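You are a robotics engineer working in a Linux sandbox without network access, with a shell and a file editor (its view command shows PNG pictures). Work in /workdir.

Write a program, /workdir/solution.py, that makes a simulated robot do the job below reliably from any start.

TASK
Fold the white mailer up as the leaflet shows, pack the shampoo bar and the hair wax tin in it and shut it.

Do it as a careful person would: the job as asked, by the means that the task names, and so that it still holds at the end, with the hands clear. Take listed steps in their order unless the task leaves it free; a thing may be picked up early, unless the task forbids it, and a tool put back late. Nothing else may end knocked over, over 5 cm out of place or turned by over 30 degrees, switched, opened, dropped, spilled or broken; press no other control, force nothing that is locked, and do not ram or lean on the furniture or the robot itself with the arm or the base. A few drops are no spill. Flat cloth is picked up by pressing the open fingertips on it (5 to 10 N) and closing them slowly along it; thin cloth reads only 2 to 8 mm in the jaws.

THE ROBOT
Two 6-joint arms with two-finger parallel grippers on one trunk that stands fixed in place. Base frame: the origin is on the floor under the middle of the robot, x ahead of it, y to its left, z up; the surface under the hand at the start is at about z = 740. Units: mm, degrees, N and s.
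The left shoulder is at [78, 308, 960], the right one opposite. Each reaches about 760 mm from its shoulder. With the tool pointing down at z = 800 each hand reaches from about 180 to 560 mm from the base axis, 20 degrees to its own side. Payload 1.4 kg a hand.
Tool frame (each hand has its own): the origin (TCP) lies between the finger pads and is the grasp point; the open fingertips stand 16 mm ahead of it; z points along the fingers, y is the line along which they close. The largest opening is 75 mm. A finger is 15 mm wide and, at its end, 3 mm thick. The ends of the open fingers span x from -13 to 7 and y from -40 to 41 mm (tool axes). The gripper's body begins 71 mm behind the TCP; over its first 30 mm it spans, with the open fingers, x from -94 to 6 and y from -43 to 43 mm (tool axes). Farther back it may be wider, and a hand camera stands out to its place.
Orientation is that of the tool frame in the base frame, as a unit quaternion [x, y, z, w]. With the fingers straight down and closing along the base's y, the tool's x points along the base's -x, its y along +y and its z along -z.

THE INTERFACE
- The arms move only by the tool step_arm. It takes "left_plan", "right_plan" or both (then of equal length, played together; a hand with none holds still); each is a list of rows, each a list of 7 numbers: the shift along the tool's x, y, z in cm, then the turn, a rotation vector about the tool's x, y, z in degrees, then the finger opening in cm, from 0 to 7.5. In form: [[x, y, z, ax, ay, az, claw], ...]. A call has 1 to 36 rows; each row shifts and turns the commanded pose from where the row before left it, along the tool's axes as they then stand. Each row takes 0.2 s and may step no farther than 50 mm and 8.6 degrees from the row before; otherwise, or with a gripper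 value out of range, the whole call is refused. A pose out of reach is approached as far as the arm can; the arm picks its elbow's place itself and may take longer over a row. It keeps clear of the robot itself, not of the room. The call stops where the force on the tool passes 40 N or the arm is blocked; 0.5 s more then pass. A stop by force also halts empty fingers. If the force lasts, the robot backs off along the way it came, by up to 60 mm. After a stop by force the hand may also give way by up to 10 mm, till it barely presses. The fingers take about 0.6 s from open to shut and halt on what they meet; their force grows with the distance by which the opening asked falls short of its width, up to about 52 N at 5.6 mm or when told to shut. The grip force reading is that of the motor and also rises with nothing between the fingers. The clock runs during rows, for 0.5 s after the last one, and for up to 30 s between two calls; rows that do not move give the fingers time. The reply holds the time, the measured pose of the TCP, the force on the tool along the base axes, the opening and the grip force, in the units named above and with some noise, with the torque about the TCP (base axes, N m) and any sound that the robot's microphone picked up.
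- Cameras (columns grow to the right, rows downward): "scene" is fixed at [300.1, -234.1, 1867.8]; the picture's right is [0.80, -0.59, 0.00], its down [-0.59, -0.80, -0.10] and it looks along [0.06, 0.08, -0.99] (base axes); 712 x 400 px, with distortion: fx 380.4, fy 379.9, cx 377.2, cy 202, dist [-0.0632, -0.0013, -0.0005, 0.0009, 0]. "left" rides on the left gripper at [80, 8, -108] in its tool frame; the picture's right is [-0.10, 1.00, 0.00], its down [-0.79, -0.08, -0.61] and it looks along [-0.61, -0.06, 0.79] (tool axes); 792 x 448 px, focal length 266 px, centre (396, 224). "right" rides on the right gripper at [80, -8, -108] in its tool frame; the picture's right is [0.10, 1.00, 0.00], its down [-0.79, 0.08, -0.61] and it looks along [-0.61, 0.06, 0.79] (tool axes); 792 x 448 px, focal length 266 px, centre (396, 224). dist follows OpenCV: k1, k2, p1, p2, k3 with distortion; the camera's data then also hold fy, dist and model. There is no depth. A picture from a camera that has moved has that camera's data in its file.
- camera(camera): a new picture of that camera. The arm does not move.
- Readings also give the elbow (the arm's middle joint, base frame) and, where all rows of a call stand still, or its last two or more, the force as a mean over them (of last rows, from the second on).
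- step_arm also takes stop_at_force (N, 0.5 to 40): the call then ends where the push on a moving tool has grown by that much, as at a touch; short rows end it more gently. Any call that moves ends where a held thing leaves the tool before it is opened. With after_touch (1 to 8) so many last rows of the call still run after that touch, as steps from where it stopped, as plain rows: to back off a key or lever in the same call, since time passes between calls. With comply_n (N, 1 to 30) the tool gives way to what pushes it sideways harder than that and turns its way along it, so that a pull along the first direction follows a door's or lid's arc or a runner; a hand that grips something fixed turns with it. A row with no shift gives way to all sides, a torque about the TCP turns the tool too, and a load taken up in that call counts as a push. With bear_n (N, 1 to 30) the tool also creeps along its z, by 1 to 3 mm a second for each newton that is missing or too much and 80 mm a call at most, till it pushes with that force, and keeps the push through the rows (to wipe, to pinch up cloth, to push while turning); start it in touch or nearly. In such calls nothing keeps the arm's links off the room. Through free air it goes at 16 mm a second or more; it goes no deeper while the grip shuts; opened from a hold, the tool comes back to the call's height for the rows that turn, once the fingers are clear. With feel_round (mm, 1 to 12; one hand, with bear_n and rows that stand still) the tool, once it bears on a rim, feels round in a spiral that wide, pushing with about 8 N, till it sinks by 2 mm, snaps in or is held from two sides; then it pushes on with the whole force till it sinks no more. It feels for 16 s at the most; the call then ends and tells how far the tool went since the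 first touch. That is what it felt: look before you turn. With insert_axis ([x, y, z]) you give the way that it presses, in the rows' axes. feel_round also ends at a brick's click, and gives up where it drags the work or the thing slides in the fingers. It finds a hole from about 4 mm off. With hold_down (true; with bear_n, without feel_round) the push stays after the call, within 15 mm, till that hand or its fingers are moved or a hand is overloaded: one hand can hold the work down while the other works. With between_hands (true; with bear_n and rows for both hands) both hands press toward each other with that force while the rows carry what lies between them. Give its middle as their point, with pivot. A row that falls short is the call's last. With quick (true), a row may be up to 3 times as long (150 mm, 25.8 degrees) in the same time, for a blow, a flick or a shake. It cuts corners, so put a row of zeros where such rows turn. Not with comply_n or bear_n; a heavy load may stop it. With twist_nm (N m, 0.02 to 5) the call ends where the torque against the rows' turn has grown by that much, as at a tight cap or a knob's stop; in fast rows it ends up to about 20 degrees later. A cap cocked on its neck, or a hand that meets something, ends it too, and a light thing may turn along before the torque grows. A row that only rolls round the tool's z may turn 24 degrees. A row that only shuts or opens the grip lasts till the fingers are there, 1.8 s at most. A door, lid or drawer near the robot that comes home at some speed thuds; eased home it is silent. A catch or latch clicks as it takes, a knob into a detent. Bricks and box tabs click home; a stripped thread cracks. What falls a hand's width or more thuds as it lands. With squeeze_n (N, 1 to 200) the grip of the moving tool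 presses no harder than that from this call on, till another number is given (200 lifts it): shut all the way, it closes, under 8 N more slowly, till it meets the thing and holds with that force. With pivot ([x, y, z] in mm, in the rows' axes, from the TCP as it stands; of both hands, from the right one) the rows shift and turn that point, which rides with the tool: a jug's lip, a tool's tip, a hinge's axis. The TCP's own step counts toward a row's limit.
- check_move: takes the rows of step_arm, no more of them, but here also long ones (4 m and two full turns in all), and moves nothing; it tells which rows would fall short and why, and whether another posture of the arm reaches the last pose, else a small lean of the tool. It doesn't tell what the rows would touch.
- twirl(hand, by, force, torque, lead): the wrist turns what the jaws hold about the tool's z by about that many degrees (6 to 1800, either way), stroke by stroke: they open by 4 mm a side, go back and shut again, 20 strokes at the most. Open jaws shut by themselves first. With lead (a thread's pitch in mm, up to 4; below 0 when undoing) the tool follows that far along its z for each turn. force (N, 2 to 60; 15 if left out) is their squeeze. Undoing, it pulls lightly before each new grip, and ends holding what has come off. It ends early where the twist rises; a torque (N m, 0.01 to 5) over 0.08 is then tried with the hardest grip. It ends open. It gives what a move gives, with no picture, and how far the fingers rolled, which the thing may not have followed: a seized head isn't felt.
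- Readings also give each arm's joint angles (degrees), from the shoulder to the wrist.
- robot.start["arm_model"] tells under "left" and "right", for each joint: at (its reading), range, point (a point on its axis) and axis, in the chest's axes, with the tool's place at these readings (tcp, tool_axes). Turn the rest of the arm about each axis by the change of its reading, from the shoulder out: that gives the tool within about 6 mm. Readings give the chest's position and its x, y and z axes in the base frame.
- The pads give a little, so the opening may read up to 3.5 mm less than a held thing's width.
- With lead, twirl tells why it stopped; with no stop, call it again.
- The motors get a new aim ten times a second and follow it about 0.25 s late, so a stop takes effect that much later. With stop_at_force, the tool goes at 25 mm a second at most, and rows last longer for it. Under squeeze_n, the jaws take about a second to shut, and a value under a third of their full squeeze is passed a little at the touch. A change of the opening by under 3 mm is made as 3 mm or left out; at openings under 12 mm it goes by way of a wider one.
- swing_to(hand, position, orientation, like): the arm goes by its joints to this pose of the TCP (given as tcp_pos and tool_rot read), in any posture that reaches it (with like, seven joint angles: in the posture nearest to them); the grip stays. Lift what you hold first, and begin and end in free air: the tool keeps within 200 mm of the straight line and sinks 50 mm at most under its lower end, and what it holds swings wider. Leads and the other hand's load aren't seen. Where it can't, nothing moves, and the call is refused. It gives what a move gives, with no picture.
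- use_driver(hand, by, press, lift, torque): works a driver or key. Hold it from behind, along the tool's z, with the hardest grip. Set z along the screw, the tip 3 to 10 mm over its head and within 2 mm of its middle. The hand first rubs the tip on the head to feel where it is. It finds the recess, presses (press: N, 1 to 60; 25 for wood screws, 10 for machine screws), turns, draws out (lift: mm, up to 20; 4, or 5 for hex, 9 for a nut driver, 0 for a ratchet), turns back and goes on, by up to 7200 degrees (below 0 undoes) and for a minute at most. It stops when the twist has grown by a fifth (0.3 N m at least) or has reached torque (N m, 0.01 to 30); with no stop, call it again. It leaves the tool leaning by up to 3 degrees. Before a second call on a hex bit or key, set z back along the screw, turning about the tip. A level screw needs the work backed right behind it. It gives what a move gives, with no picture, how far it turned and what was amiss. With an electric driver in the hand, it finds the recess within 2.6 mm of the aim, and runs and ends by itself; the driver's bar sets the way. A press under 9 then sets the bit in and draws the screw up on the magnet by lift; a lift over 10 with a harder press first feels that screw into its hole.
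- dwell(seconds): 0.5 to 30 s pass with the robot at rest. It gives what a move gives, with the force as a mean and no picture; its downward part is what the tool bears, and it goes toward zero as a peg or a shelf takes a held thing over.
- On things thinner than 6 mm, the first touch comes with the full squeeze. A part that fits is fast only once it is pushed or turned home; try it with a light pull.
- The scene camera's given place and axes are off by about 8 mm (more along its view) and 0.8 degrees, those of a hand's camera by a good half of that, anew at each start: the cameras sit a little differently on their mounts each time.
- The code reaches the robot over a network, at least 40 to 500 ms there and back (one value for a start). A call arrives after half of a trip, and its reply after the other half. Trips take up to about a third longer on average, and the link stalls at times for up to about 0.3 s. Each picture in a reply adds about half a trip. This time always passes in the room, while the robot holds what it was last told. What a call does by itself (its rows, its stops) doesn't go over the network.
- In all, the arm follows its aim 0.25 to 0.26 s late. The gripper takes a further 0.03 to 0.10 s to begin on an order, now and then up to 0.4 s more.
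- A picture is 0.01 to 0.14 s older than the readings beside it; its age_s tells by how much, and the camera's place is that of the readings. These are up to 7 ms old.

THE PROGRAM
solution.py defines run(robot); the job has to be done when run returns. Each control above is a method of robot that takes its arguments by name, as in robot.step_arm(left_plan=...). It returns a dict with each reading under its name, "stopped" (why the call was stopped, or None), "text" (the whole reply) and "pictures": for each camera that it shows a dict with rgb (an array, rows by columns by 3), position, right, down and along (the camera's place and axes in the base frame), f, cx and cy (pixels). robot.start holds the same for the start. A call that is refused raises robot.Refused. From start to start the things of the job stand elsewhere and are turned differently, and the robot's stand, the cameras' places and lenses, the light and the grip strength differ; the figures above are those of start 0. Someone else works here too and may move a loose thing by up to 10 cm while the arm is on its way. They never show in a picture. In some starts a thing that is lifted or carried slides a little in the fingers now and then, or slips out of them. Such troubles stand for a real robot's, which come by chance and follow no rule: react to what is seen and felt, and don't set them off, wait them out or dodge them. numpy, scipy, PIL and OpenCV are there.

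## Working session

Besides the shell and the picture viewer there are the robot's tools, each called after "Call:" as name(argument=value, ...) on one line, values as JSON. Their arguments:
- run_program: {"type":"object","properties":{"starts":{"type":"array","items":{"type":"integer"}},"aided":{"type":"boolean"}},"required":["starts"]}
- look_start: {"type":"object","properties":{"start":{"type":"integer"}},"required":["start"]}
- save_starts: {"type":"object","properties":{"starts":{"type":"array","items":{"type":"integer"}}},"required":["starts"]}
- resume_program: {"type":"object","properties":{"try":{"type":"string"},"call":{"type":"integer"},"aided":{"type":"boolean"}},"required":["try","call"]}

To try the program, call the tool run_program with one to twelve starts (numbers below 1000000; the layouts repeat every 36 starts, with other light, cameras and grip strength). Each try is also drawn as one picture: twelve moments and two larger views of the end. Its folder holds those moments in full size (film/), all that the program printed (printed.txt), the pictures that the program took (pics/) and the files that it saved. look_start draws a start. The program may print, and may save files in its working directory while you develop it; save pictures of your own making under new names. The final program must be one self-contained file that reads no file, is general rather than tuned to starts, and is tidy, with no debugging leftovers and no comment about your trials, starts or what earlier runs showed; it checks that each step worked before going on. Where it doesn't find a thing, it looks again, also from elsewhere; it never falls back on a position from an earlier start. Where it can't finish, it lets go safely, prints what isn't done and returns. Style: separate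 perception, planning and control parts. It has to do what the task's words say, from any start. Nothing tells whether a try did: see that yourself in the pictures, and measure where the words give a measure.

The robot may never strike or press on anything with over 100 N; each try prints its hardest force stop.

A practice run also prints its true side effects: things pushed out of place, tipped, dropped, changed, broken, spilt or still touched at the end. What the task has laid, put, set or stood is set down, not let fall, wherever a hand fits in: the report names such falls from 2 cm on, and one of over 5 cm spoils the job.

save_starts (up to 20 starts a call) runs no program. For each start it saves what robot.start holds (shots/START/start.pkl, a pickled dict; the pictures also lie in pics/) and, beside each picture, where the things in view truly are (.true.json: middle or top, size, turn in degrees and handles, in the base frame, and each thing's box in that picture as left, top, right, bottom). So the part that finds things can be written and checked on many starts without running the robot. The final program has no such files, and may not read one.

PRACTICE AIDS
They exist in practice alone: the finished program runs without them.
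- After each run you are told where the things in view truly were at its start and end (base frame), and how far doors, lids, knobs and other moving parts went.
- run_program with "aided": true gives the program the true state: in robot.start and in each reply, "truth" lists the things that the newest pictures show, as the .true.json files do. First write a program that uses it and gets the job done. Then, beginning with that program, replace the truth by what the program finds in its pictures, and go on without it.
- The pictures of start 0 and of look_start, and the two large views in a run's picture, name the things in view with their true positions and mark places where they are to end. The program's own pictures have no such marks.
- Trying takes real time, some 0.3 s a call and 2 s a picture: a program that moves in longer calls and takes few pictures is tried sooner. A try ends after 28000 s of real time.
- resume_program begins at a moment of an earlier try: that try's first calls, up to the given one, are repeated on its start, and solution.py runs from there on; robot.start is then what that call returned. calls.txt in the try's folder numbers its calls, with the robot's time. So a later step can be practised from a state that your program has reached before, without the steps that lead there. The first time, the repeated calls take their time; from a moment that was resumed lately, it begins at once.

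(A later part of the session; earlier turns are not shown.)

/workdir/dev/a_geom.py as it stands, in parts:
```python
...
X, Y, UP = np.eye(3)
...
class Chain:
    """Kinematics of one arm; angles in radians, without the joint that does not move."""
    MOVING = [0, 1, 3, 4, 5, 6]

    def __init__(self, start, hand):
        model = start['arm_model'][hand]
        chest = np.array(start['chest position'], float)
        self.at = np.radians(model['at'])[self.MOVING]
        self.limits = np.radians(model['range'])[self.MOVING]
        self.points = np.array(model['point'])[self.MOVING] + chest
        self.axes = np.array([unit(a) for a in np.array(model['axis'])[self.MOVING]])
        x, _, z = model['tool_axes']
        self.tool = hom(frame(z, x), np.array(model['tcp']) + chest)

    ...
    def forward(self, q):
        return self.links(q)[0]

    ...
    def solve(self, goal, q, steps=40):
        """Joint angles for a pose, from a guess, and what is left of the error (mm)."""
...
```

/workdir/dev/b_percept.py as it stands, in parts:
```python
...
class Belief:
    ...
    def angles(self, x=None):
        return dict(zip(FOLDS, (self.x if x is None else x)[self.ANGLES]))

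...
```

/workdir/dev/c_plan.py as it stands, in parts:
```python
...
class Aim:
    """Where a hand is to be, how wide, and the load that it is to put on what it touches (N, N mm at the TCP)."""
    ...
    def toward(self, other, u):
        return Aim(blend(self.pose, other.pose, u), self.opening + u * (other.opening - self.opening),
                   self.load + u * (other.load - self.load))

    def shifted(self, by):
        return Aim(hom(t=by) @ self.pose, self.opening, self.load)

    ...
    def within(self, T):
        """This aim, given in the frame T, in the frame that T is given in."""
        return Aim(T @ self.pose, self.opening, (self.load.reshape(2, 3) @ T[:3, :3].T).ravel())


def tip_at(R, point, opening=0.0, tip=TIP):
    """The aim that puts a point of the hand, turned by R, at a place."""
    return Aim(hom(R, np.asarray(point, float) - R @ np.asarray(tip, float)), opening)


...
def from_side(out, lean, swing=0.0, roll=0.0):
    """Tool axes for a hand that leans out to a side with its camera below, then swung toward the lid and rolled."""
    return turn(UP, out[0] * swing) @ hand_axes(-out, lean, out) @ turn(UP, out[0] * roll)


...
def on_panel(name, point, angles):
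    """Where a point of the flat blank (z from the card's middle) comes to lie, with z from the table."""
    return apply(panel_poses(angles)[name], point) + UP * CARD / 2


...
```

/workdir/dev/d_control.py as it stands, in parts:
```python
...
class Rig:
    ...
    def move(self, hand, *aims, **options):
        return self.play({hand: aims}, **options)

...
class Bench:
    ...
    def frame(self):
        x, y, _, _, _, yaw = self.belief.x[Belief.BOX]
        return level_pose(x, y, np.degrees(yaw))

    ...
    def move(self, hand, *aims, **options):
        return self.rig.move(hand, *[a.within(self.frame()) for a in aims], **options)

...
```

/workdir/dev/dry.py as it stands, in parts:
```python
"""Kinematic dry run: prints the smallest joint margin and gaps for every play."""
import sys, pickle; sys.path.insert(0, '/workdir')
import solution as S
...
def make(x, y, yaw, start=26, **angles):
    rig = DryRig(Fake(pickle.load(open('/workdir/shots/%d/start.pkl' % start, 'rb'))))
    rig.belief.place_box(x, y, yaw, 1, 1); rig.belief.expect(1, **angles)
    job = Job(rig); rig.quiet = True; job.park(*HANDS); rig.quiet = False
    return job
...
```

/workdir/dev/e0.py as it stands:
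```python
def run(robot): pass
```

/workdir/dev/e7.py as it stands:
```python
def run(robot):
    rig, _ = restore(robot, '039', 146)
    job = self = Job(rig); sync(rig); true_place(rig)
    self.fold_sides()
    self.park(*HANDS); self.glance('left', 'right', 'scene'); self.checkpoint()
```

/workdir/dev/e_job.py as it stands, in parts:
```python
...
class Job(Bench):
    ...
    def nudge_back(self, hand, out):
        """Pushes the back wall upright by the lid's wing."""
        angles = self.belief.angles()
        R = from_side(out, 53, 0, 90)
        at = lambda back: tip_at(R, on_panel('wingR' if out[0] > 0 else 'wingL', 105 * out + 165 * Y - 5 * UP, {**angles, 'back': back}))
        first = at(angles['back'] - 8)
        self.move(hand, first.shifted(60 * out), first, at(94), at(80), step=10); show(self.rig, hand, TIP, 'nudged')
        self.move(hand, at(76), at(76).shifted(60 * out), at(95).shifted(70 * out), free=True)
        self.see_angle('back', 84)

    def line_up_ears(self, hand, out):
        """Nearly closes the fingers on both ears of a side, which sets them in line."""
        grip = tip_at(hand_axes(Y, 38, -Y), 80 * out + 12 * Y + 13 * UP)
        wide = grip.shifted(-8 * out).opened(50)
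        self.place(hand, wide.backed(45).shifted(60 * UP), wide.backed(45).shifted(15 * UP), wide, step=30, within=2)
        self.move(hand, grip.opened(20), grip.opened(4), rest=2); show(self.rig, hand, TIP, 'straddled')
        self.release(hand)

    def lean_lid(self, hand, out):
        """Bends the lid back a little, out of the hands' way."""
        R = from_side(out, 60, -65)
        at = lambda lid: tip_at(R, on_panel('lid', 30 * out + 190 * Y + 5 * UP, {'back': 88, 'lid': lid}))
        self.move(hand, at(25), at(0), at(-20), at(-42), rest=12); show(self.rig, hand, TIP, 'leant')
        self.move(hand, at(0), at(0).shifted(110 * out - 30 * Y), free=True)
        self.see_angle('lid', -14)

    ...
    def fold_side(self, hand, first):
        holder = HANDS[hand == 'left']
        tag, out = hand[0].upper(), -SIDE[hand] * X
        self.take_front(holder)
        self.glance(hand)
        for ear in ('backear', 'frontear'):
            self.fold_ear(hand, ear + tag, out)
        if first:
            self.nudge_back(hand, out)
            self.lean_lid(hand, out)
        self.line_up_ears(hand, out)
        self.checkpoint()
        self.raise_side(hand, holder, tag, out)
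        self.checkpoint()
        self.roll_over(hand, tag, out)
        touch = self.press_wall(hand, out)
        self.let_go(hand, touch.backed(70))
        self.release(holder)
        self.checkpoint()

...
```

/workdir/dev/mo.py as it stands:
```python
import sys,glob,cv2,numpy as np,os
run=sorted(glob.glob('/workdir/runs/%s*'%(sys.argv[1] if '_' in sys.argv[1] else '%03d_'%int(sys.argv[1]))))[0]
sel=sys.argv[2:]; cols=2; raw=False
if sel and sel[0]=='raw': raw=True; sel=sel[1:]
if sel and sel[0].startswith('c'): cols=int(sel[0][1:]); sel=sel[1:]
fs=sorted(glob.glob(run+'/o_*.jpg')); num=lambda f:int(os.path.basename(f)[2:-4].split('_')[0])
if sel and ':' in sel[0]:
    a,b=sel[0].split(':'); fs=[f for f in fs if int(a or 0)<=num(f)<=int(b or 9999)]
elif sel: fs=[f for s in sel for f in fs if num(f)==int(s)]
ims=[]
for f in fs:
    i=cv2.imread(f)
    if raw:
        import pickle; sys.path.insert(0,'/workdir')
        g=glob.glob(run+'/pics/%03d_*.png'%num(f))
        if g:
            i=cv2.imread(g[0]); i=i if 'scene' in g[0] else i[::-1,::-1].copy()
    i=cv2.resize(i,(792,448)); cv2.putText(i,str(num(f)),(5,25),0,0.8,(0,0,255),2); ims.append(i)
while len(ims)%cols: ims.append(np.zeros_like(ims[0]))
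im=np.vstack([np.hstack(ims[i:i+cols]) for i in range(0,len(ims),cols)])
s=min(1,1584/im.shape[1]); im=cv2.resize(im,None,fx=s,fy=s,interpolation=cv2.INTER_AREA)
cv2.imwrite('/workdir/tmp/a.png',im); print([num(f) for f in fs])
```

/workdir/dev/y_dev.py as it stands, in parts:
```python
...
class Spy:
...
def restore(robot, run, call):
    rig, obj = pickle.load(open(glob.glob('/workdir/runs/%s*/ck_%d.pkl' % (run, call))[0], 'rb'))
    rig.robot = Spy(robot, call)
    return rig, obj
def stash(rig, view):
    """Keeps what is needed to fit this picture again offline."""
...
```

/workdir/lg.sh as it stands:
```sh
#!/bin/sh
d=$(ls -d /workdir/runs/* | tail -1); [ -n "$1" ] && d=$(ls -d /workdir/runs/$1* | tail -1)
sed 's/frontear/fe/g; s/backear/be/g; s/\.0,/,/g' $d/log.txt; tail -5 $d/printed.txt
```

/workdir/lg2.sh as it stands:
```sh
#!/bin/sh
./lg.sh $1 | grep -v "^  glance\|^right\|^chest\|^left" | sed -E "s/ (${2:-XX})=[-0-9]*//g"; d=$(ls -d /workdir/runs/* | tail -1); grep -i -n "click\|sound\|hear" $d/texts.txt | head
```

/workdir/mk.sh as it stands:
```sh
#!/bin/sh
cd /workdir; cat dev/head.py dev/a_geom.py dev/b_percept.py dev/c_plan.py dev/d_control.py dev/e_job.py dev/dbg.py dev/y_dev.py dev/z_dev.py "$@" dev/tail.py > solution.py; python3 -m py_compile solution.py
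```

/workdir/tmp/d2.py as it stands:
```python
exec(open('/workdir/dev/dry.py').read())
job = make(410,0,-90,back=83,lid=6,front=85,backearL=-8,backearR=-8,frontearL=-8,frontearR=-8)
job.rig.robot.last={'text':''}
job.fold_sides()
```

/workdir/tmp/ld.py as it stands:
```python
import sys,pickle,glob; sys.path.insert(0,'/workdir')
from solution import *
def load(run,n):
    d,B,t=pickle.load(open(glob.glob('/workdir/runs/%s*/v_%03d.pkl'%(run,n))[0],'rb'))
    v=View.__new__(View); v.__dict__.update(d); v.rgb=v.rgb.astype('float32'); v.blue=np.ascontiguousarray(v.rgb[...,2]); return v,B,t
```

```bash
cd /workdir; ./lg2.sh "" "wingR|wingL|tuck"
```

```text
150 t=260 front r tip [ 46.4 -57.3  27.6] aim [ 44.  -51.5  33. ] F [-1.1 -0.2 18.5] w2.3 T[412, -2, 742, -91, 0] front=90 feR=-9 back=81 beR=-8 lid=7 feL=-9 beL=-8
154 t=268 ear70 l tip [-93.1  29.4  12.7] aim [-92.4  28.   14.4] F [-2.   4.7 -1.6] w0.0 T[412, -2, 742, -91, 0] beL=65 front=91 feR=-9 feL=-9 back=85 beR=-8
155 t=271 reached 160 M 45 l tip [-57.3  41.9  12.8] aim [-55.6  39.   12.6] F [-1.9 -3.1  4.9] w0.0 T[412, -2, 741, -91, 0] beL=159 front=90 feR=-9 back=64 feL=-9 lid=7
  see 161 beL 94.4 T[412, -2, 742, -91, 0] front=90 feR=-9 beL=94 feL=-9 back=64 beR=-8
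164 t=292 ear70 l tip [-89.7 -22.   19.3] aim [-92.4 -26.1  17.3] F [-1.9 -2.6  0.7] w0.0 T[412, -2, 742, -91, 0] feL=85 front=91 feR=-9 beL=94 back=64 beR=-8
165 t=295 reached 163 M 45 l tip [-54.1 -40.4  17.8] aim [-55.6 -37.2  17.4] F [ 0.1  3.7 -0.7] w0.0 T[412, -2, 742, -91, 0] feL=161 front=90 feR=-9 beL=94 back=64 beR=-8
  see 171 feL 95.9 T[412, -2, 742, -91, 0] front=90 feR=-9 feL=96 beL=94 back=64 beR=-8
  !! margin left -269 joint 2 aim 1
172 t=316 nudged l tip [-117.9   74.6  119.7] aim [-105.    70.   113.7] F [ 0.9 -5.9 -0.9] w0.0 T[412, -2, 742, -91, 0] front=91 feR=-9 back=85 beR=-8 beL=94 feL=96 lid=7
  !! margin left -268 joint 2 aim 0
  see 176 back 84.9 T[412, -2, 742, -91, 0] front=91 feR=-9 back=85 beR=-8 feL=96 lid=7
  !! margin left -467 joint 2 aim 2
177 t=327 leant l tip [-43.3 120.3 133.6] aim [-30.  103.9 121.7] F [-0.8 -2.   0.8] w0.0 T[412, -2, 742, -91, 0] front=91 feR=-9 lid=6 beL=94 back=59 feL=96 beR=-8
  !! margin left -464 joint 2 aim 0
  see 181 lid 5.8 T[412, -2, 742, -91, 0] front=91 feR=-9 back=64 feL=96 beR=-8 beL=94 lid=6
  !! margin left -430 joint 2 aim 0
185 t=339 straddled l tip [-80.8  11.6  13.5] aim [-80.  12.  13.] F [ 0.3 -0.6 -0.7] w4.6 T[412, -2, 742, -91, 0] feL=92 beL=92 front=91 feR=-9 back=64 beR=-8
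checkpoint 187
188 t=346 tipped r tip [ 49.7 -51.8  37.2] aim [ 48.  -51.5  38.2] F [-3.5  3.7 -0.3] w2.3 T[411, -5, 753, -91, 7] front=91 feR=-9 feL=92 beL=92 outerR=6 back=67 beR=-6
192 t=354 under l tip [-193.   -14.7    2.6] aim [-193.2  -15.     1.5] F [-2.7  3.6 -2. ] w0.0 T[411, -5, 753, -91, 7] front=91 feR=-9 outerR=6 back=68 beR=-6 feL=92 beL=92
193 t=358 down r tip [ 48.1 -59.4  27.3] aim [ 43.  -51.5  33. ] F [ 1.5 -0.2 20.1] w2.3 T[411, -9, 742, -92, 0] innerL=3 front=91 feR=-9 topL=3 outerR=1 outerL=6 back=68 beR=-6 feL=92 beL=92
195 t=363 raised l tip [-79.7 -14.8 115. ] aim [-80.4 -15.  111.5] F [-2.6 -0.7  0.5] w0.0 T[411, -9, 742, -92, 0] innerL=7 front=91 feR=-9 topL=8 outerR=1 outerL=87 feL=92 beL=92 back=68 beR=-6 lid=6
checkpoint 195
196 t=367 anchored o[-83.6  -2.5  32. ] l tip [-49.7  -2.2  83.8] aim [-50.9   0.   84. ] F [-5.8 -0.6  4.3] w61.9 T[411, -9, 741, -92, 0] topL=45 innerL=13 outerL=90 feL=94 front=90 feR=-9 beL=92 outerR=1 back=68 beR=-6 lid=6
197 t=372 rolled o[-81.6  -0.3  31.2] l tip [-60.3  -0.3  35. ] aim [-63.7   0.   32.9] F [-8.1 -6.   2.2] w21.7 T[411, -10, 742, -92, 0] innerL=96 topL=62 outerL=90 feL=96 beL=93 front=90 feR=-9 outerR=1 back=67 beR=-6 lid=6
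checkpoint 197
198 t=376 rocked o[-82.1   0.2  31.8] l tip [-69.3   0.4  33.2] aim [-67.5   0.   34.1] F [-0.9  2.8 -3. ] w12.9 T[411, -10, 742, -92, 0] innerL=114 outerL=90 topL=57 feL=90 beL=90 front=91 feR=-9 outerR=1 back=67 beR=-6 lid=6
199 t=378 rocked o[-81.8   0.4  32.5] l tip [-70.5   0.3  33.7] aim [-72.6   0.   33.5] F [ 1.1  2.7 -2.2] w11.4 T[411, -10, 742, -92, 0] innerL=122 topL=52 outerL=90 feL=90 beL=90 front=91 feR=-9 outerR=1 back=66 beR=-6 lid=6
201 t=383 dragged o[-85.6   0.   31.4] l tip [-73.8  -0.   31.4] aim [-74.1   0.   32. ] F [-0.7  0.2 12.4] w11.8 T[411, -10, 741, -92, 0] innerL=121 topL=51 outerL=90 feL=90 beL=90 front=90 feR=-9 outerR=1 back=66 beR=-6 lid=6
203 t=390 dragged o[-87.7  -8.   11.1] l tip [-77.8  -7.9  11. ] aim [-75.   0.  32.] F [ 1.8  3.8 11.8] w9.9 T[411, -10, 741, -92, 0] outerL=90 innerL=122 feL=90 topL=56 beL=90 front=90 feR=-9 outerR=1 back=66 beR=-6
208 t=403 pressed l tip [-77.8  -6.7  64.2] aim [-79.  -5.  64.] F [ 0.1 -0.1  9.5] w0.0 T[410, -9, 741, -92, 0] innerL=80 topL=37 front=91 feR=-9 feL=90 outerL=54 beL=92 outerR=1 back=66 beR=-6 lid=6
checkpoint 212
215 t=424 front l tip [-47.3 -51.6  29.8] aim [-44.  -51.5  33. ] F [ 0.7  0.6 19.6] w2.7 T[414, -5, 742, -92, 0] feL=90 front=89 innerL=73 outerL=48 topL=34 beL=94 feR=-9 back=68 lid=6 beR=-6
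219 t=434 ear70 r tip [92.7 31.4 17.9] aim [92.4 31.5 19.4] F [ 0.7  3.5 -2.7] w0.0 T[414, -5, 743, -92, 2] beR=62 feL=90 front=91 innerL=73 outerL=48 feR=-9 beL=94 topL=34 back=80
221 t=438 reached 159 M 81 r tip [57.3 43.4 12.3] aim [55.6 41.8 15.2] F [ 1.2 -1.9  4.3] w0.0 T[414, -5, 741, -92, 0] beR=167 feL=90 front=89 back=68 innerL=73 outerL=48 topL=34 feR=-9 beL=94
  see 227 beR 99.3 T[414, -5, 742, -92, 0] feL=90 front=89 innerL=73 beR=99 outerL=48 feR=-9 topL=34 beL=94 back=68 lid=6
229 t=458 ear70 r tip [ 90.7 -24.2  20.1] aim [ 92.4 -26.4  17.9] F [ 2.6 -2.5  1.4] w0.0 T[414, -5, 742, -92, 0] feR=80 feL=90 front=89 beR=99 innerL=73 outerL=48 topL=34 beL=94 back=68 lid=6
230 t=461 reached 158 M 45 r tip [ 54.2 -38.   17.6] aim [ 55.6 -37.6  17.7] F [-1.5  5.3 -2. ] w0.0 T[414, -5, 742, -92, 0] feR=158 feL=90 front=89 beR=99 innerL=73 outerL=48 topL=34 beL=94 back=68 lid=6
  see 236 feR 94.1 T[414, -5, 742, -92, 0] feL=90 front=89 feR=94 innerL=73 outerL=48 beR=99 topL=34 beL=94 back=68
238 t=481 straddled r tip [79.5 12.9 12.8] aim [80. 12. 13.] F [-0.8  0.5 -0.6] w4.2 T[414, -5, 742, -92, 0] feR=92 beR=92 feL=90 front=89 innerL=73 outerL=48 topL=34 back=68 beL=94
checkpoint 240
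241 t=489 tipped l tip [-45.6 -52.9  37.1] aim [-44.9 -54.4  38.7] F [2.3 3.3 0.1] w2.7 T[413, -4, 752, -92, 8] feL=90 front=89 feR=92 innerL=73 beR=92 outerL=48 topL=34 beL=94 back=68
246 t=497 under r tip [193.1 -14.2   1.8] aim [193.2 -15.    1.5] F [ 1.2  2.  -0.7] w0.0 T[413, -4, 752, -92, 8] feL=90 front=89 innerL=73 outerL=48 topL=34 outerR=-2 beL=94 back=68 feR=92 beR=92 lid=6
247 t=501 down l tip [-44.4 -53.8  29.8] aim [-39.9 -54.4  33. ] F [-1.1 -0.2 21.3] w2.7 T[413, -3, 742, -92, 0] innerR=3 feL=90 front=90 topR=3 innerL=73 outerL=48 topL=34 outerR=6 beL=94 back=68 feR=92 beR=92 lid=6
249 t=507 raised r tip [ 78.1 -14.4 113.4] aim [ 80.4 -15.  111.5] F [1.1 1.6 1.5] w0.0 T[413, -3, 742, -92, 0] innerR=6 feL=90 front=90 topR=7 innerL=73 outerL=48 topL=34 outerR=88 feR=92 beL=94 beR=92 back=68 lid=6
checkpoint 249
250 t=511 anchored o[81.4  0.8 34.5] r tip [47.9  0.4 86.5] aim [50.9 -0.  84. ] F [5.3 0.4 4.4] w61.9 T[413, -3, 741, -92, 0] topR=46 innerR=13 outerR=90 feL=90 feR=92 front=90 beR=92 innerL=73 outerL=48 topL=34 beL=94 back=68 lid=6
251 t=516 rolled o[80.1  3.2 32.7] r tip [58.8  3.1 36.6] aim [63.7 -0.  32.9] F [ 9.5 -4.8  4.5] w21.7 T[413, -3, 741, -92, 0] innerR=97 topR=61 outerR=90 feR=93 feL=90 beR=93 front=90 innerL=73 outerL=48 topL=34 beL=94 back=68 lid=6
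checkpoint 251
252 t=520 rocked o[81.   3.9 33.8] r tip [67.4  4.  35.3] aim [67.1 -0.  34.2] F [ 0.7  1.1 -0.7] w13.7 T[414, -2, 742, -92, 0] innerR=114 outerR=90 topR=56 feR=90 feL=90 beR=89 front=90 innerL=73 outerL=48 topL=34 beL=94 back=67 lid=6
253 t=523 rocked o[81.2  3.5 34.2] r tip [70.3  3.3 35.4] aim [72.4 -0.  33.5] F [-1.1  2.  -1.7] w11.0 T[414, -2, 742, -92, 1] innerR=122 outerR=90 topR=52 feR=90 feL=90 beR=90 front=90 innerL=73 outerL=48 topL=34 beL=94 back=67 lid=6
255 t=528 dragged o[82.3 -0.8 30.5] r tip [70.5 -0.9 30.6] aim [74.1 -0.  32. ] F [-1.   1.  12.8] w11.8 T[414, -2, 741, -92, 0] innerR=122 outerR=90 topR=52 feR=90 feL=90 beR=90 front=90 innerL=73 outerL=48 topL=34 beL=94 back=66 lid=6
257 t=535 dragged o[83.6 -9.3 13.2] r tip [73.7 -9.5 13.3] aim [75.1 -0.  32. ] F [-3.5  4.8 13.3] w9.9 T[414, -3, 741, -92, 0] outerR=90 innerR=122 feR=90 topR=56 feL=90 front=90 beR=90 innerL=73 outerL=48 topL=34 beL=94 back=66 lid=6
264 t=550 pressed r tip [77.2 -8.1 64.5] aim [79. -5. 64.] F [ 0.3 -4.1 12.1] w0.0 T[413, -3, 741, -92, 0] innerR=80 feL=90 topR=37 front=90 feR=90 outerR=53 beR=92 innerL=73 outerL=48 topL=34 beL=94 back=66 lid=6
checkpoint 268
checkpoint 272
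```

```bash
cd /workdir; grep -E "^[0-9]+ step|left_joint" runs/064*/texts.txt | sed -n 28,52p; python3 - <<'E'
import pickle
s=pickle.load(open('/workdir/shots/26/start.pkl','rb'))
print(s['arm_model']['left'])
E
```

```text
165 step_arm {'left_plan': 11} 
left_joint angles: [22.5, 45.3, 0.0, 96.3, 39.3, 42.2, -69.5]
left_joint angles: [22.5, 45.3, 0.0, 96.3, 39.4, 42.2, -69.5]
167 step_arm {'left_plan': 8} 
left_joint angles: [18.3, 42.9, 0.0, 100.7, 32.6, 42.9, -63.9]
168 step_arm {'left_plan': 5} 
left_joint angles: [9.7, 41.0, 0.0, 101.2, 42.7, 42.5, -75.9]
172 step_arm {'left_plan': 34} 
left_joint angles: [3.6, 54.6, 0.0, 65.7, 55.0, 33.8, 6.0]
173 step_arm {'left_plan': 7} 
left_joint angles: [-4.6, 51.5, 0.0, 72.4, 63.9, 34.1, -9.2]
177 step_arm {'left_plan': 31} 
left_joint angles: [27.4, 29.1, 0.0, 110.5, -17.2, 88.5, 4.3]
178 step_arm {'left_plan': 10} 
left_joint angles: [15.1, 3.8, 0.0, 139.8, -21.6, 78.4, -1.9]
182 step_arm {'left_plan': 11} 
left_joint angles: [33.2, 34.3, 0.0, 114.1, 2.3, 105.3, 28.6]
183 step_arm {'left_plan': 2} 
left_joint angles: [36.3, 35.1, 0.0, 117.7, -3.8, 108.1, 27.0]
184 step_arm {'left_plan': 2} 
left_joint angles: [36.5, 35.1, 0.0, 117.2, -2.6, 108.1, 27.0]
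185 step_arm {'left_plan': 4} 
left_joint angles: [35.3, 34.1, 0.0, 119.0, -3.7, 107.4, 25.8]
186 step_arm {'left_plan': 4} 
left_joint angles: [35.3, 34.1, 0.0, 118.8, -3.7, 107.4, 25.8]
{'at': [34.59, 21.95, 0.0, 84.61, 73.9, 89.83, 34.29], 'range': [[-148.0, 173.0], [-88.0, 118.0], [0.0, 0.0], [2.0, 175.0], [-88.0, 88.0], [2.0, 178.0], [-118.0, 118.0]], 'point': [[60.0, 300.0, -40.9], [76.5, 288.6, 0.0], [76.5, 288.6, 0.0], [157.7, 232.6, 244.9], [365.1, 89.6, 232.5], [397.1, 67.5, 158.2], [364.3, 90.0, 123.2]], 'axis': [[0.0, 0.0, -1.0], [0.5677, 0.8233, 0.0], [0.0, 0.0, 0.0], [0.5677, 0.8233, 0.0], [0.5677, 0.8233, 0.0], [0.8232, -0.5677, -0.008], [0.0083, -0.002, 1.0]], 'slides': [False, False, False, False, False, False, False], 'tcp': [319.2, 90.5, -7.4], 'tool_axes': [[-1.0, 0.0052, 0.0083], [0.0052, 1.0, 0.002], [-0.0083, 0.002, -1.0]]}
```

```bash
cd /workdir; cat > tmp/ik1.py <<'E'
exec(open('/workdir/dev/dry.py').read())
job = make(412,-2,-91,back=64,lid=7,front=90,backearL=94,backearR=-8,frontearL=96,frontearR=-8)
rig=job.rig; c=rig.chains['left']
q=np.radians([9.7, 41.0, 101.2, 42.7, 42.5, -75.9]); T0=c.forward(q)
out=-X; angles=job.belief.angles(); R = from_side(out, 53, 0, 90)
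at = lambda back: tip_at(R, on_panel('wingL', 105 * out + 165 * Y - 5 * UP, {**angles, 'back': back}))
first=at(56); last=Aim(T0,0)
for a in (first.shifted(60*out), first, at(94)):
    a=a.within(job.frame())
    for u in np.linspace(0,1,9)[1:]:
        q,s=c.solve(last.toward(a,u).pose,q); print(np.degrees(q).round(), round(s,1))
    last=a
E
python3 tmp/ik1.py
```

```text
[  8.  44.  94.  47.  41. -68.] 0.0
[  7.  48.  87.  52.  40. -59.] 0.0
[  5.  51.  79.  55.  39. -51.] 0.0
[  4.  55.  72.  59.  38. -42.] 0.0
[  3.  59.  64.  62.  38. -32.] 0.0
[  1.  62.  57.  66.  37. -23.] 0.0
[  0.  67.  48.  69.  37. -13.] 0.0
[-1. 71. 38. 73. 37. -3.] 0.0
[ 0. 70. 40. 71. 37. -1.] 0.1
[ 1. 70. 41. 69. 37.  0.] 0.1
[ 2. 69. 42. 67. 37.  1.] 0.1
[ 3. 69. 43. 66. 37.  3.] 0.1
[ 4. 68. 44. 64. 37.  4.] 0.1
[ 4. 68. 45. 63. 37.  6.] 0.1
[ 5. 67. 46. 61. 37.  7.] 0.1
[ 6. 67. 47. 60. 37.  8.] 0.1
[ 6. 64. 53. 57. 37.  8.] 0.0
[ 6. 60. 58. 54. 37.  9.] 0.0
[ 6. 58. 63. 52. 37.  9.] 0.0
[ 6. 55. 68. 50. 37.  9.] 0.0
[ 6. 53. 72. 48. 37.  9.] 0.0
[ 7. 50. 76. 47. 37.  9.] 0.0
[ 7. 48. 79. 45. 37.  9.] 0.0
[ 7. 46. 83. 44. 37. 10.] 0.0
```

```bash
cd /workdir; python3 - <<'E'
import re
p='dev/a_geom.py'; s=open(p).read()
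s=s.replace("""        self.limits = np.radians(model['range'])[self.MOVING]
""","""        self.limits = np.radians(model['range'])[self.MOVING]
        self.limits[2, 0] = self.STRETCHED
""").replace("""    MOVING = [0, 1, 3, 4, 5, 6]
""","""    MOVING = [0, 1, 3, 4, 5, 6]
    STRETCHED = np.radians(22)
""")
open(p,'w').write(s)
p='dev/y_dev.py'; s=open(p).read()
s=s.replace("""    rig.robot = Spy(robot, call)
    return rig, obj""","""    rig.robot = Spy(robot, call)
    for c in rig.chains.values(): c.limits[2, 0] = Chain.STRETCHED
    return rig, obj""")
open(p,'w').write(s)
p='dev/e_job.py'; s=open(p).read()
s=s.replace("105 * out + 165 * Y - 5 * UP","100 * out + 148 * Y - 5 * UP")
s=s.replace("self.move(hand, first.shifted(60 * out), first, at(94), at(80), step=10)","self.move(hand, first.shifted(45 * out), first, at(94), at(80), step=10)")
s=s.replace("""        if first:
            self.nudge_back(hand, out)
            self.lean_lid(hand, out)
        self.line_up_ears(hand, out)
""","""        self.line_up_ears(hand, out)
        if self.see_angle('back', 75) < 83:
            self.nudge_back(hand, out)
""")
open(p,'w').write(s)
E
./mk.sh dev/e0.py; time python3 tmp/d2.py | uniq
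```

```text
fold_side/fold_ear:1086 margin 26 l j4@0 | l:f1-backearL 1@2
fold_side/fold_ear:1087 margin 36 l j5@3 | l:f0-backearL -4@0
fold_side/fold_ear:1086 margin 39 l j5@0 | l:f1-frontearL -2@2
fold_side/fold_ear:1087 margin 43 l j5@10 | l:f1-frontearL -5@2 l:f0-frontearL -4@5
fold_ear/bend:937      margin 42 l j5@7 | l:rod-wingL 3@10 l:body-wingL 6@3
fold_side/fold_ear:1090 margin 42 l j5@0 | l:rod-wingL 4@0 l:body-wingL 6@7
fold_side/line_up_ears:1111 margin 53 l j3@0 | l:f1-frontearL 1@1 l:f1-backearL 1@1
line_up_ears/release:1196 margin 53 l j3@0 | l:f1-frontearL 1@0 l:f1-backearL 1@0
fold_side/nudge_back:1102 margin 32 l j4@0 | l:f1-wingL -5@2
fold_side/nudge_back:1103 margin 32 l j4@1 | l:f1-wingL -4@0
fold_side/raise_side:1132 margin 32 l j5@1 | l:f0-innerL -4@3
fold_side/roll_over:1160 margin 31 l j3@0 | l:f1-topL 6@19
fold_side/roll_over:1164 margin 52 l j3@1 | l:f1-frontearL -1@0
fold_side/roll_over:1170 margin 55 l j3@0 | l:f1-topL -5@0 l:f1-innerL -5@0 l:f1-outerL -5@0
fold_side/roll_over:1171 margin 53 l j3@0 | l:f1-topL -5@0 l:f1-innerL -5@0 l:f1-outerL -5@0
fold_side/roll_over:1170 margin 55 l j3@0 | l:f1-topL -5@0 l:f1-innerL -5@0 l:f1-outerL -5@0
fold_side/roll_over:1171 margin 51 l j3@0 | l:f1-topL -5@0 l:f1-innerL -5@0 l:f1-outerL -5@0
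roll_over/release:1196 margin 55 l j3@0 | l:f1-topL -5@0 l:f1-innerL -5@0 l:f1-outerL -5@0
fold_side/fold_ear:1086 margin 36 r j5@0 | r:body-tuck 4@0 r:f1-wingR 6@0
fold_side/fold_ear:1087 margin 36 r j5@3 | r:f0-backearR -4@1
fold_side/fold_ear:1087 margin 43 r j5@10 | r:f0-frontearR -4@4
fold_ear/bend:937      margin 42 r j5@7 | r:body-wingR 3@3 r:body-lid 5@5 r:rod-wingR 5@9
fold_side/fold_ear:1090 margin 42 r j5@0 | r:body-wingR 3@7 r:body-lid 5@5 r:rod-wingR 5@0
fold_side/fold_ear:1093 margin 43 r j5@1 | r:body-wingR 4@0
fold_side/nudge_back:1102 margin 32 r j4@0 | r:f1-wingR -5@2
fold_side/nudge_back:1103 margin 32 r j4@1 | r:f1-wingR -4@0
fold_side/raise_side:1127 margin 55 l j3@1 | l:f1-topL 2@1 l:f1-innerL 2@1
fold_side/raise_side:1132 margin 32 r j5@1 | r:f0-innerR -4@3
fold_side/roll_over:1160 margin 31 r j3@0 | r:f1-topR 6@19
fold_side/roll_over:1170 margin 55 r j3@0 | r:f1-topR -5@0 r:f1-innerR -5@0 r:f1-outerR -5@0
fold_side/roll_over:1171 margin 53 r j3@0 | r:f1-topR -5@0 r:f1-innerR -5@0 r:f1-outerR -5@0
fold_side/roll_over:1170 margin 55 r j3@0 | r:f1-topR -5@0 r:f1-innerR -5@0 r:f1-outerR -5@0
fold_side/roll_over:1171 margin 51 r j3@0 | r:f1-topR -5@0 r:f1-innerR -5@0 r:f1-outerR -5@0
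roll_over/release:1196 margin 55 r j3@0 | r:f1-topR -5@0 r:f1-innerR -5@0 r:f1-outerR -5@0
real	0m53.083s
user	0m52.868s
sys	0m0.219s
```

Call:
resume_program(try="039_start26", call=146, aided=true)

```text
start 26: the program ran to its end; ended at 248 s after 0 calls; force stops 0; side effects: none; picture: runs/065_start26/film.png
truly, at the start (base frame, mm): white mailer middle [343.0, -45.0, 741.0], turned -167.0 degrees; shampoo bar middle [443.0, 338.0, 750.0], turned 104.0 degrees; white mailer inside top [344.0, -49.0, 743.0], turned -167.0 degrees; hair wax tin middle [366.0, -389.0, 749.0], turned 51.0 degrees; white mailer front wall middle [325.0, 35.0, 741.0], turned to 0.0 degrees (shut 90.0, open 0.0); white mailer left front ear middle [425.0, 56.0, 741.0], turned to -0.0 degrees (shut 90.0, open 0.0); white mailer right front ear middle [225.0, 12.0, 741.0], turned to -0.0 degrees (shut 90.0, open 0.0); white mailer lid middle [378.0, -203.0, 741.0], turned to -0.0 degrees (shut 90.0, open 0.0); white mailer right lid wing middle [286.0, -224.0, 741.0], turned to 0.0 degrees (shut 90.0, open 0.0); white mailer tuck flap middle [395.0, -278.0, 741.0], turned to -0.0 degrees (shut 90.0, open 0.0); white mailer back wall middle [361.0, -125.0, 741.0], turned to -0.0 degrees (shut 90.0, open 0.0); white mailer right back ear middle [260.0, -146.0, 741.0], turned to 0.0 degrees (shut 90.0, open 0.0); white mailer left outer wall middle [454.0, -20.0, 741.0], turned to -0.0 degrees (shut 90.0, open 0.0); white mailer right outer wall middle [232.0, -69.0, 741.0], turned to -0.0 degrees (shut 90.0, open 0.0); white mailer left lid wing middle [470.0, -183.0, 741.0], turned to 0.0 degrees (shut 90.0, open 0.0); white mailer left wall top middle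 [487.0, -13.0, 741.0], turned to -0.0 degrees (shut 90.0, open 0.0)
truly, at the end (base frame, mm): white mailer middle [412.0, -1.0, 741.0], turned -91.0 degrees; shampoo bar middle [443.0, 338.0, 750.0], turned 104.0 degrees; white mailer inside top [416.0, -1.0, 743.0], turned -91.0 degrees; hair wax tin middle [366.0, -389.0, 749.0], turned 51.0 degrees; white mailer right inner wall middle [410.0, -181.0, 742.0], turned to -0.0 degrees (shut 90.0, open 0.0); white mailer left inner wall middle [414.0, 180.0, 742.0], turned to -0.0 degrees (shut 90.0, open 0.0); white mailer right wall top middle [410.0, -148.0, 742.0], turned to -0.0 degrees (shut 90.0, open 0.0); white mailer left wall top middle [413.0, 147.0, 742.0], turned to 0.0 degrees (shut 90.0, open 0.0); white mailer right front ear middle [353.0, -102.0, 770.0], turned to -8.9 degrees (shut 90.0, open 0.0); white mailer left front ear middle [355.0, 102.0, 770.0], turned to -8.9 degrees (shut 90.0, open 0.0); white mailer right lid wing middle [474.0, -96.0, 852.0], turned to -0.0 degrees (shut 90.0, open 0.0); white mailer left lid wing middle [475.0, 93.0, 852.0], turned to -0.0 degrees (shut 90.0, open 0.0); white mailer right outer wall middle [411.0, -115.0, 742.0], turned to 0.0 degrees (shut 90.0, open 0.0); white mailer left outer wall middle [413.0, 113.0, 742.0], turned to 0.4 degrees (shut 90.0, open 0.0); white mailer right back ear middle [470.0, -103.0, 770.0], turned to -8.0 degrees (shut 90.0, open 0.0); white mailer left back ear middle [472.0, 101.0, 770.0], turned to -8.0 degrees (shut 90.0, open 0.0)
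truly, parts that move: white mailer front wall turns from 90 (shut) to 0 (open) degrees: 0 at the start, 0 to 0 on the way, 0 at the end; white mailer left front ear turns from 90 (shut) to 0 (open) degrees: -0 at the start, -8.9 to -0 on the way, -8.9 at the end; white mailer right front ear turns from 90 (shut) to 0 (open) degrees: -0 at the start, -8.9 to -0 on the way, -8.9 at the end; white mailer lid turns from 90 (shut) to 0 (open) degrees: -0 at the start, -0 to -0 on the way, -0 at the end; white mailer right lid wing turns from 90 (shut) to 0 (open) degrees: 0 at the start, 0 to 0 on the way, -0 at the end; white mailer tuck flap turns from 90 (shut) to 0 (open) degrees: -0 at the start, -0 to -0 on the way, -0 at the end; white mailer back wall turns from 90 (shut) to 0 (open) degrees: -0 at the start, -0 to -0 on the way, -0 at the end; white mailer right back ear turns from 90 (shut) to 0 (open) degrees: 0 at the start, -8 to 0 on the way, -8 at the end
```

```bash
cd /workdir; cat > dry.sh <<'E'
#!/bin/sh
# builds an empty program under another name for dry runs, leaves solution.py alone
cd /workdir; mkdir -p tmp/dry; cat dev/head.py dev/a_geom.py dev/b_percept.py dev/c_plan.py dev/d_control.py dev/e_job.py dev/dbg.py dev/y_dev.py dev/z_dev.py dev/e0.py dev/tail.py > tmp/dry/solution.py; python3 "$@"
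E
chmod +x dry.sh; sed -i "s#sys.path.insert(0, '/workdir')#sys.path.insert(0, '/workdir/tmp/dry')#" dev/dry.py; sed -i "s#sys.path.insert(0,'/workdir')#sys.path.insert(0,'/workdir/tmp/dry')#" tmp/ld.py; ./mk.sh dev/e7.py
```

```text
(no output)
```

Call:
resume_program(try="039_start26", call=146, aided=true)

```text
start 26: the program ran to its end; ended at 546 s after 127 calls; force stops 0; side effects: none; picture: runs/066_start26/film.png
truly, at the start (base frame, mm): white mailer middle [343.0, -45.0, 741.0], turned -167.0 degrees; shampoo bar middle [443.0, 338.0, 750.0], turned 104.0 degrees; white mailer inside top [344.0, -49.0, 743.0], turned -167.0 degrees; hair wax tin middle [366.0, -389.0, 749.0], turned 51.0 degrees; white mailer front wall middle [325.0, 35.0, 741.0], turned to 0.0 degrees (shut 90.0, open 0.0); white mailer left front ear middle [425.0, 56.0, 741.0], turned to -0.0 degrees (shut 90.0, open 0.0); white mailer right front ear middle [225.0, 12.0, 741.0], turned to -0.0 degrees (shut 90.0, open 0.0); white mailer lid middle [378.0, -203.0, 741.0], turned to -0.0 degrees (shut 90.0, open 0.0); white mailer right lid wing middle [286.0, -224.0, 741.0], turned to 0.0 degrees (shut 90.0, open 0.0); white mailer tuck flap middle [395.0, -278.0, 741.0], turned to -0.0 degrees (shut 90.0, open 0.0); white mailer back wall middle [361.0, -125.0, 741.0], turned to -0.0 degrees (shut 90.0, open 0.0); white mailer right back ear middle [260.0, -146.0, 741.0], turned to 0.0 degrees (shut 90.0, open 0.0); white mailer left outer wall middle [454.0, -20.0, 741.0], turned to -0.0 degrees (shut 90.0, open 0.0); white mailer right outer wall middle [232.0, -69.0, 741.0], turned to -0.0 degrees (shut 90.0, open 0.0); white mailer left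 lid wing middle [470.0, -183.0, 741.0], turned to 0.0 degrees (shut 90.0, open 0.0); white mailer left wall top middle [487.0, -13.0, 741.0], turned to -0.0 degrees (shut 90.0, open 0.0)
truly, at the end (base frame, mm): white mailer middle [415.0, -3.0, 741.0], turned -91.0 degrees; shampoo bar middle [443.0, 338.0, 750.0], turned 104.0 degrees; white mailer inside top [419.0, -4.0, 743.0], turned -91.0 degrees; hair wax tin middle [366.0, -389.0, 749.0], turned 51.0 degrees; white mailer right lid wing middle [462.0, -99.0, 852.0], turned to -1.3 degrees (shut 90.0, open 0.0); white mailer left lid wing middle [465.0, 90.0, 852.0], turned to 1.4 degrees (shut 90.0, open 0.0); white mailer right wall top middle [413.0, -84.0, 803.0], turned to 80.3 degrees (shut 90.0, open 0.0); white mailer left wall top middle [417.0, 77.0, 803.0], turned to 81.3 degrees (shut 90.0, open 0.0); white mailer right outer wall middle [413.0, -87.0, 772.0], turned to 89.6 degrees (shut 90.0, open 0.0); white mailer right inner wall middle [413.0, -80.0, 774.0], turned to 98.9 degrees (shut 90.0, open 0.0); white mailer left outer wall middle [417.0, 80.0, 772.0], turned to 89.6 degrees (shut 90.0, open 0.0); white mailer left inner wall middle [416.0, 73.0, 774.0], turned to 97.9 degrees (shut 90.0, open 0.0); white mailer right back ear middle [443.0, -84.0, 771.0], turned to 89.7 degrees (shut 90.0, open 0.0); white mailer left back ear middle [446.0, 76.0, 771.0], turned to 89.5 degrees (shut 90.0, open 0.0); white mailer tuck flap middle [458.0, -4.0, 929.0], turned to -0.1 degrees (shut 90.0, open 0.0); white mailer lid middle [463.0, -4.0, 852.0], turned to 4.8 degrees (shut 90.0, open 0.0)
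truly, parts that move: white mailer front wall turns from 90 (shut) to 0 (open) degrees: 0 at the start, 0 to 91 on the way, 89.9 at the end; white mailer left front ear turns from 90 (shut) to 0 (open) degrees: -0 at the start, -8.9 to 162 on the way, 89.4 at the end; white mailer right front ear turns from 90 (shut) to 0 (open) degrees: -0 at the start, -8.9 to 159.4 on the way, 89.8 at the end; white mailer lid turns from 90 (shut) to 0 (open) degrees: -0 at the start, -0 to 6.8 on the way, 4.8 at the end; white mailer right lid wing turns from 90 (shut) to 0 (open) degrees: 0 at the start, -1.4 to 0 on the way, -1.3 at the end; white mailer tuck flap turns from 90 (shut) to 0 (open) degrees: -0 at the start, -0.1 to 0.1 on the way, -0.1 at the end; white mailer back wall turns from 90 (shut) to 0 (open) degrees: -0 at the start, -0 to 89.4 on the way, 89.4 at the end; white mailer right back ear turns from 90 (shut) to 0 (open) degrees: 0 at the start, -8 to 157.2 on the way, 89.7 at the end
```

```bash
cd /workdir; ./lg2.sh "" "wingR|wingL|tuck|lid" | grep -v "ear70\|reached"
```

```text
150 t=260 front r tip [ 44.4 -56.8  28.4] aim [ 44.  -51.5  33. ] F [-0.4 -2.  20.1] w2.7 T[413, -1, 742, -91, 0] front=90 feR=-9 back=80 beR=-8 feL=-9 beL=-8
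  see 161 beL 93.4 T[413, -1, 742, -91, 0] front=90 feR=-9 beL=93 feL=-9 back=64 beR=-8
  see 171 feL 96.1 T[413, -1, 742, -91, 0] front=90 feR=-9 feL=96 beL=93 back=64 beR=-8
174 t=315 straddled l tip [-81.1  12.1  13.3] aim [-80.  12.  13.] F [ 1.5  2.1 -0.8] w3.0 T[413, -1, 742, -91, 0] feL=91 beL=91 front=90 feR=-9 back=64 beR=-8
  see 179 back 64.2 T[413, -1, 742, -91, 0] front=90 feR=-9 feL=91 beL=91 back=64 beR=-8
180 t=327 nudged l tip [-100.7   69.9   96.6] aim [-100.    69.1   96.7] F [ 0.6 -7.8  0.4] w0.0 T[413, -1, 742, -91, 0] front=90 feR=-9 beL=91 back=85 beR=-8 feL=91
  see 184 back 84.9 T[413, -2, 742, -91, 0] front=90 feR=-9 back=85 beR=-8 beL=91 feL=91
checkpoint 184
185 t=334 tipped r tip [ 47.4 -51.7  37.8] aim [ 48.  -52.5  38.2] F [-4.7  4.4 -1.3] w2.7 T[412, -3, 752, -91, 7] front=90 feR=-9 outerR=7 back=85 beR=-8 beL=91 feL=91
190 t=341 under l tip [-192.6  -15.4    2.6] aim [-193.2  -15.     1.5] F [-1.9  3.7 -1.6] w0.0 T[412, -3, 752, -91, 7] front=90 feR=-9 outerR=7 back=85 beR=-8 feL=91
191 t=345 down r tip [ 46.3 -60.   27.8] aim [ 43.  -52.5  33. ] F [ 0.9  0.9 20.3] w2.7 T[411, -5, 742, -91, 0] innerL=3 front=90 feR=-9 topL=3 outerR=1 outerL=7 back=85 beR=-8 feL=91
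193 t=351 raised l tip [-78.2 -14.9 113.6] aim [-80.4 -15.  111.5] F [-0.7  0.2  0.5] w0.0 T[411, -5, 742, -92, 0] innerL=7 front=90 feR=-9 topL=7 outerR=1 outerL=88 feL=91 beL=91 back=84 beR=-8
checkpoint 193
194 t=355 anchored o[-83.4  -1.3  30.9] l tip [-48.9  -1.   83.3] aim [-50.7   0.   84.4] F [-6.2 -1.8  2.6] w62.7 T[411, -5, 741, -92, 0] topL=46 innerL=13 outerL=90 feL=92 front=90 beL=91 feR=-9 outerR=1 back=84 beR=-8
195 t=360 rolled o[-81.6   0.2  29.4] l tip [-60.6   0.1  33. ] aim [-63.9  -0.   32.8] F [-7.7 -3.1  0.8] w21.3 T[412, -6, 742, -92, 1] outerL=90 topL=96 innerL=63 feL=93 beL=90 front=91 feR=-9 outerR=1 back=85 beR=-8
checkpoint 195
196 t=363 rocked o[-82.3   0.7  32.2] l tip [-69.5   0.8  33.7] aim [-67.7   0.   34.1] F [-6.3 -2.9 -0.7] w12.9 T[412, -6, 741, -92, 0] topL=74 innerL=98 outerL=89 feL=89 beL=90 front=90 feR=-9 outerR=1 back=85 beR=-8
197 t=366 rocked o[-83.1   0.9  34.1] l tip [-72.2   0.6  35.2] aim [-72.8  -0.   33.5] F [1.4 1.2 0.1] w11.0 T[411, -6, 743, -92, 1] innerL=113 topL=64 outerL=90 feL=90 beL=90 front=91 feR=-9 outerR=1 back=85 beR=-8
199 t=370 dragged o[-86.2  -1.1  24.8] l tip [-75.9  -1.1  24.7] aim [-74.8   0.   32. ] F [1.8 2.5 7.8] w10.3 T[411, -6, 741, -92, 0] innerL=108 outerL=90 topL=70 feL=90 beL=90 front=90 feR=-9 outerR=1 back=85 beR=-8
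201 t=378 dragged o[-89.7  -6.7  15.3] l tip [-80.2  -6.7  15.1] aim [-75.2   0.   32. ] F [ 1.1  2.4 16.1] w9.5 T[411, -6, 741, -92, 0] innerL=99 outerL=90 feL=90 topL=82 beL=90 front=90 feR=-9 outerR=1 back=88 beR=-8
208 t=392 pressed l tip [-82.1  -9.3  62.3] aim [-79.  -5.  64.] F [-0.9 -1.2 12.7] w0.0 T[411, -6, 741, -91, 0] topL=81 innerL=98 outerL=90 front=90 feL=90 feR=-9 beL=90 outerR=1 back=88 beR=-8
checkpoint 212
216 t=414 front l tip [-46.6 -51.2  32.1] aim [-44.  -51.5  33. ] F [-0.9  0.3 20. ] w2.7 T[414, -5, 742, -91, 1] feL=90 front=90 innerL=98 topL=81 outerL=90 beL=90 feR=-9 back=89
  see 228 beR 93.5 T[415, -4, 742, -90, 0] outerR=1 front=89 innerL=98 topL=81 outerL=90 beR=94 feR=-9 beL=89 back=89
  see 237 feR 94.5 T[415, -4, 742, -90, 0] front=89 outerR=1 innerL=98 topL=81 outerL=90 feR=94 beR=94 back=89
240 t=473 straddled r tip [79.9 12.9 13.6] aim [80. 12. 13.] F [ 0.5 -0.1 -1. ] w4.2 T[415, -4, 742, -90, 0] beR=91 feR=92 outerR=1 front=89 innerL=98 topL=81 outerL=90 back=89
  see 245 back 88.7 T[415, -4, 742, -90, 0] front=89 innerL=98 topL=81 outerL=90 feR=92 beR=91 outerR=1 back=89
checkpoint 245
246 t=482 tipped l tip [-49.  -52.   39.3] aim [-48.9 -54.7  38.1] F [3.3 5.2 0.2] w2.7 T[415, -4, 753, -91, 8] feR=92 front=89 innerL=98 topL=81 outerL=90 beR=91 outerR=1 back=89
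250 t=489 under r tip [194.4 -14.1   2.6] aim [193.2 -15.    1.5] F [ 1.7  3.4 -1.6] w0.0 T[415, -4, 753, -91, 8] front=89 innerL=98 topL=81 outerL=90 outerR=-1 back=89 feR=92 beR=91
251 t=493 down l tip [-46.6 -55.1  31.9] aim [-43.9 -54.7  33. ] F [-1.1 -1.8 22.5] w2.7 T[415, -3, 742, -91, 0] innerR=2 front=90 innerL=98 topL=81 topR=3 outerL=90 outerR=6 back=89 feR=92 beR=91
253 t=499 raised r tip [ 78.2 -14.  114.5] aim [ 80.4 -15.  111.5] F [ 2.   0.5 -2.8] w0.0 T[415, -3, 742, -91, 0] innerR=7 front=90 innerL=98 topL=81 topR=7 outerL=90 beL=89 outerR=88 feR=92 beR=91 back=89
checkpoint 253
254 t=503 anchored o[82.1 -0.2 33.3] r tip [48.4 -0.4 85.2] aim [50.9  0.  84. ] F [ 5.8 -0.6  2.3] w61.9 T[415, -3, 741, -91, 0] topR=48 innerR=13 outerR=90 feR=92 beR=91 front=90 innerL=98 topL=81 outerL=90 beL=89 back=89
255 t=508 rolled o[80.9  1.9 29.4] r tip [59.9  1.9 33.1] aim [63.9  0.  32.8] F [ 7.1 -2.1  2.1] w21.3 T[415, -3, 741, -91, 0] outerR=90 innerR=60 topR=99 feR=91 beR=91 front=90 innerL=98 topL=81 outerL=90 beL=89 back=89
checkpoint 255
256 t=511 rocked o[82.2  2.5 33.5] r tip [68.2  2.6 35.2] aim [67.1  0.  34.2] F [2.  0.5 1.1] w14.1 T[415, -3, 741, -91, 0] innerR=92 topR=78 outerR=89 feR=89 beR=90 front=90 innerL=98 topL=81 outerL=90 beL=89 back=89
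257 t=514 rocked o[82.2  2.2 34.8] r tip [71.3  2.1 35.9] aim [72.2  0.  33.5] F [-1.   2.   0.9] w11.0 T[415, -3, 742, -91, 0] innerR=111 topR=67 outerR=90 feR=90 beR=90 front=90 innerL=98 topL=81 outerL=90 beL=89 back=89
259 t=519 dragged o[83.7 -1.8 28.9] r tip [74.2 -1.9 28.9] aim [75.2  0.  32. ] F [-0.1 -0.8 12. ] w9.5 T[415, -3, 741, -91, 0] innerR=100 outerR=90 topR=80 feR=90 beR=90 front=90 innerL=98 topL=81 outerL=90 beL=89 back=89
265 t=531 pressed r tip [ 79.5 -10.3  63.2] aim [79. -5. 64.] F [ 0.9 -2.  14.7] w0.0 T[415, -3, 741, -91, 0] topR=80 innerR=99 outerR=90 front=90 feR=90 innerL=98 topL=81 beR=90 outerL=90 beL=90 back=89
checkpoint 269
checkpoint 273
883:heard: click
1888:heard: click
```

```bash
cd /workdir; python3 dev/mo.py 66 raw 271 272 273 270
```

```text
[271, 272, 273]
```

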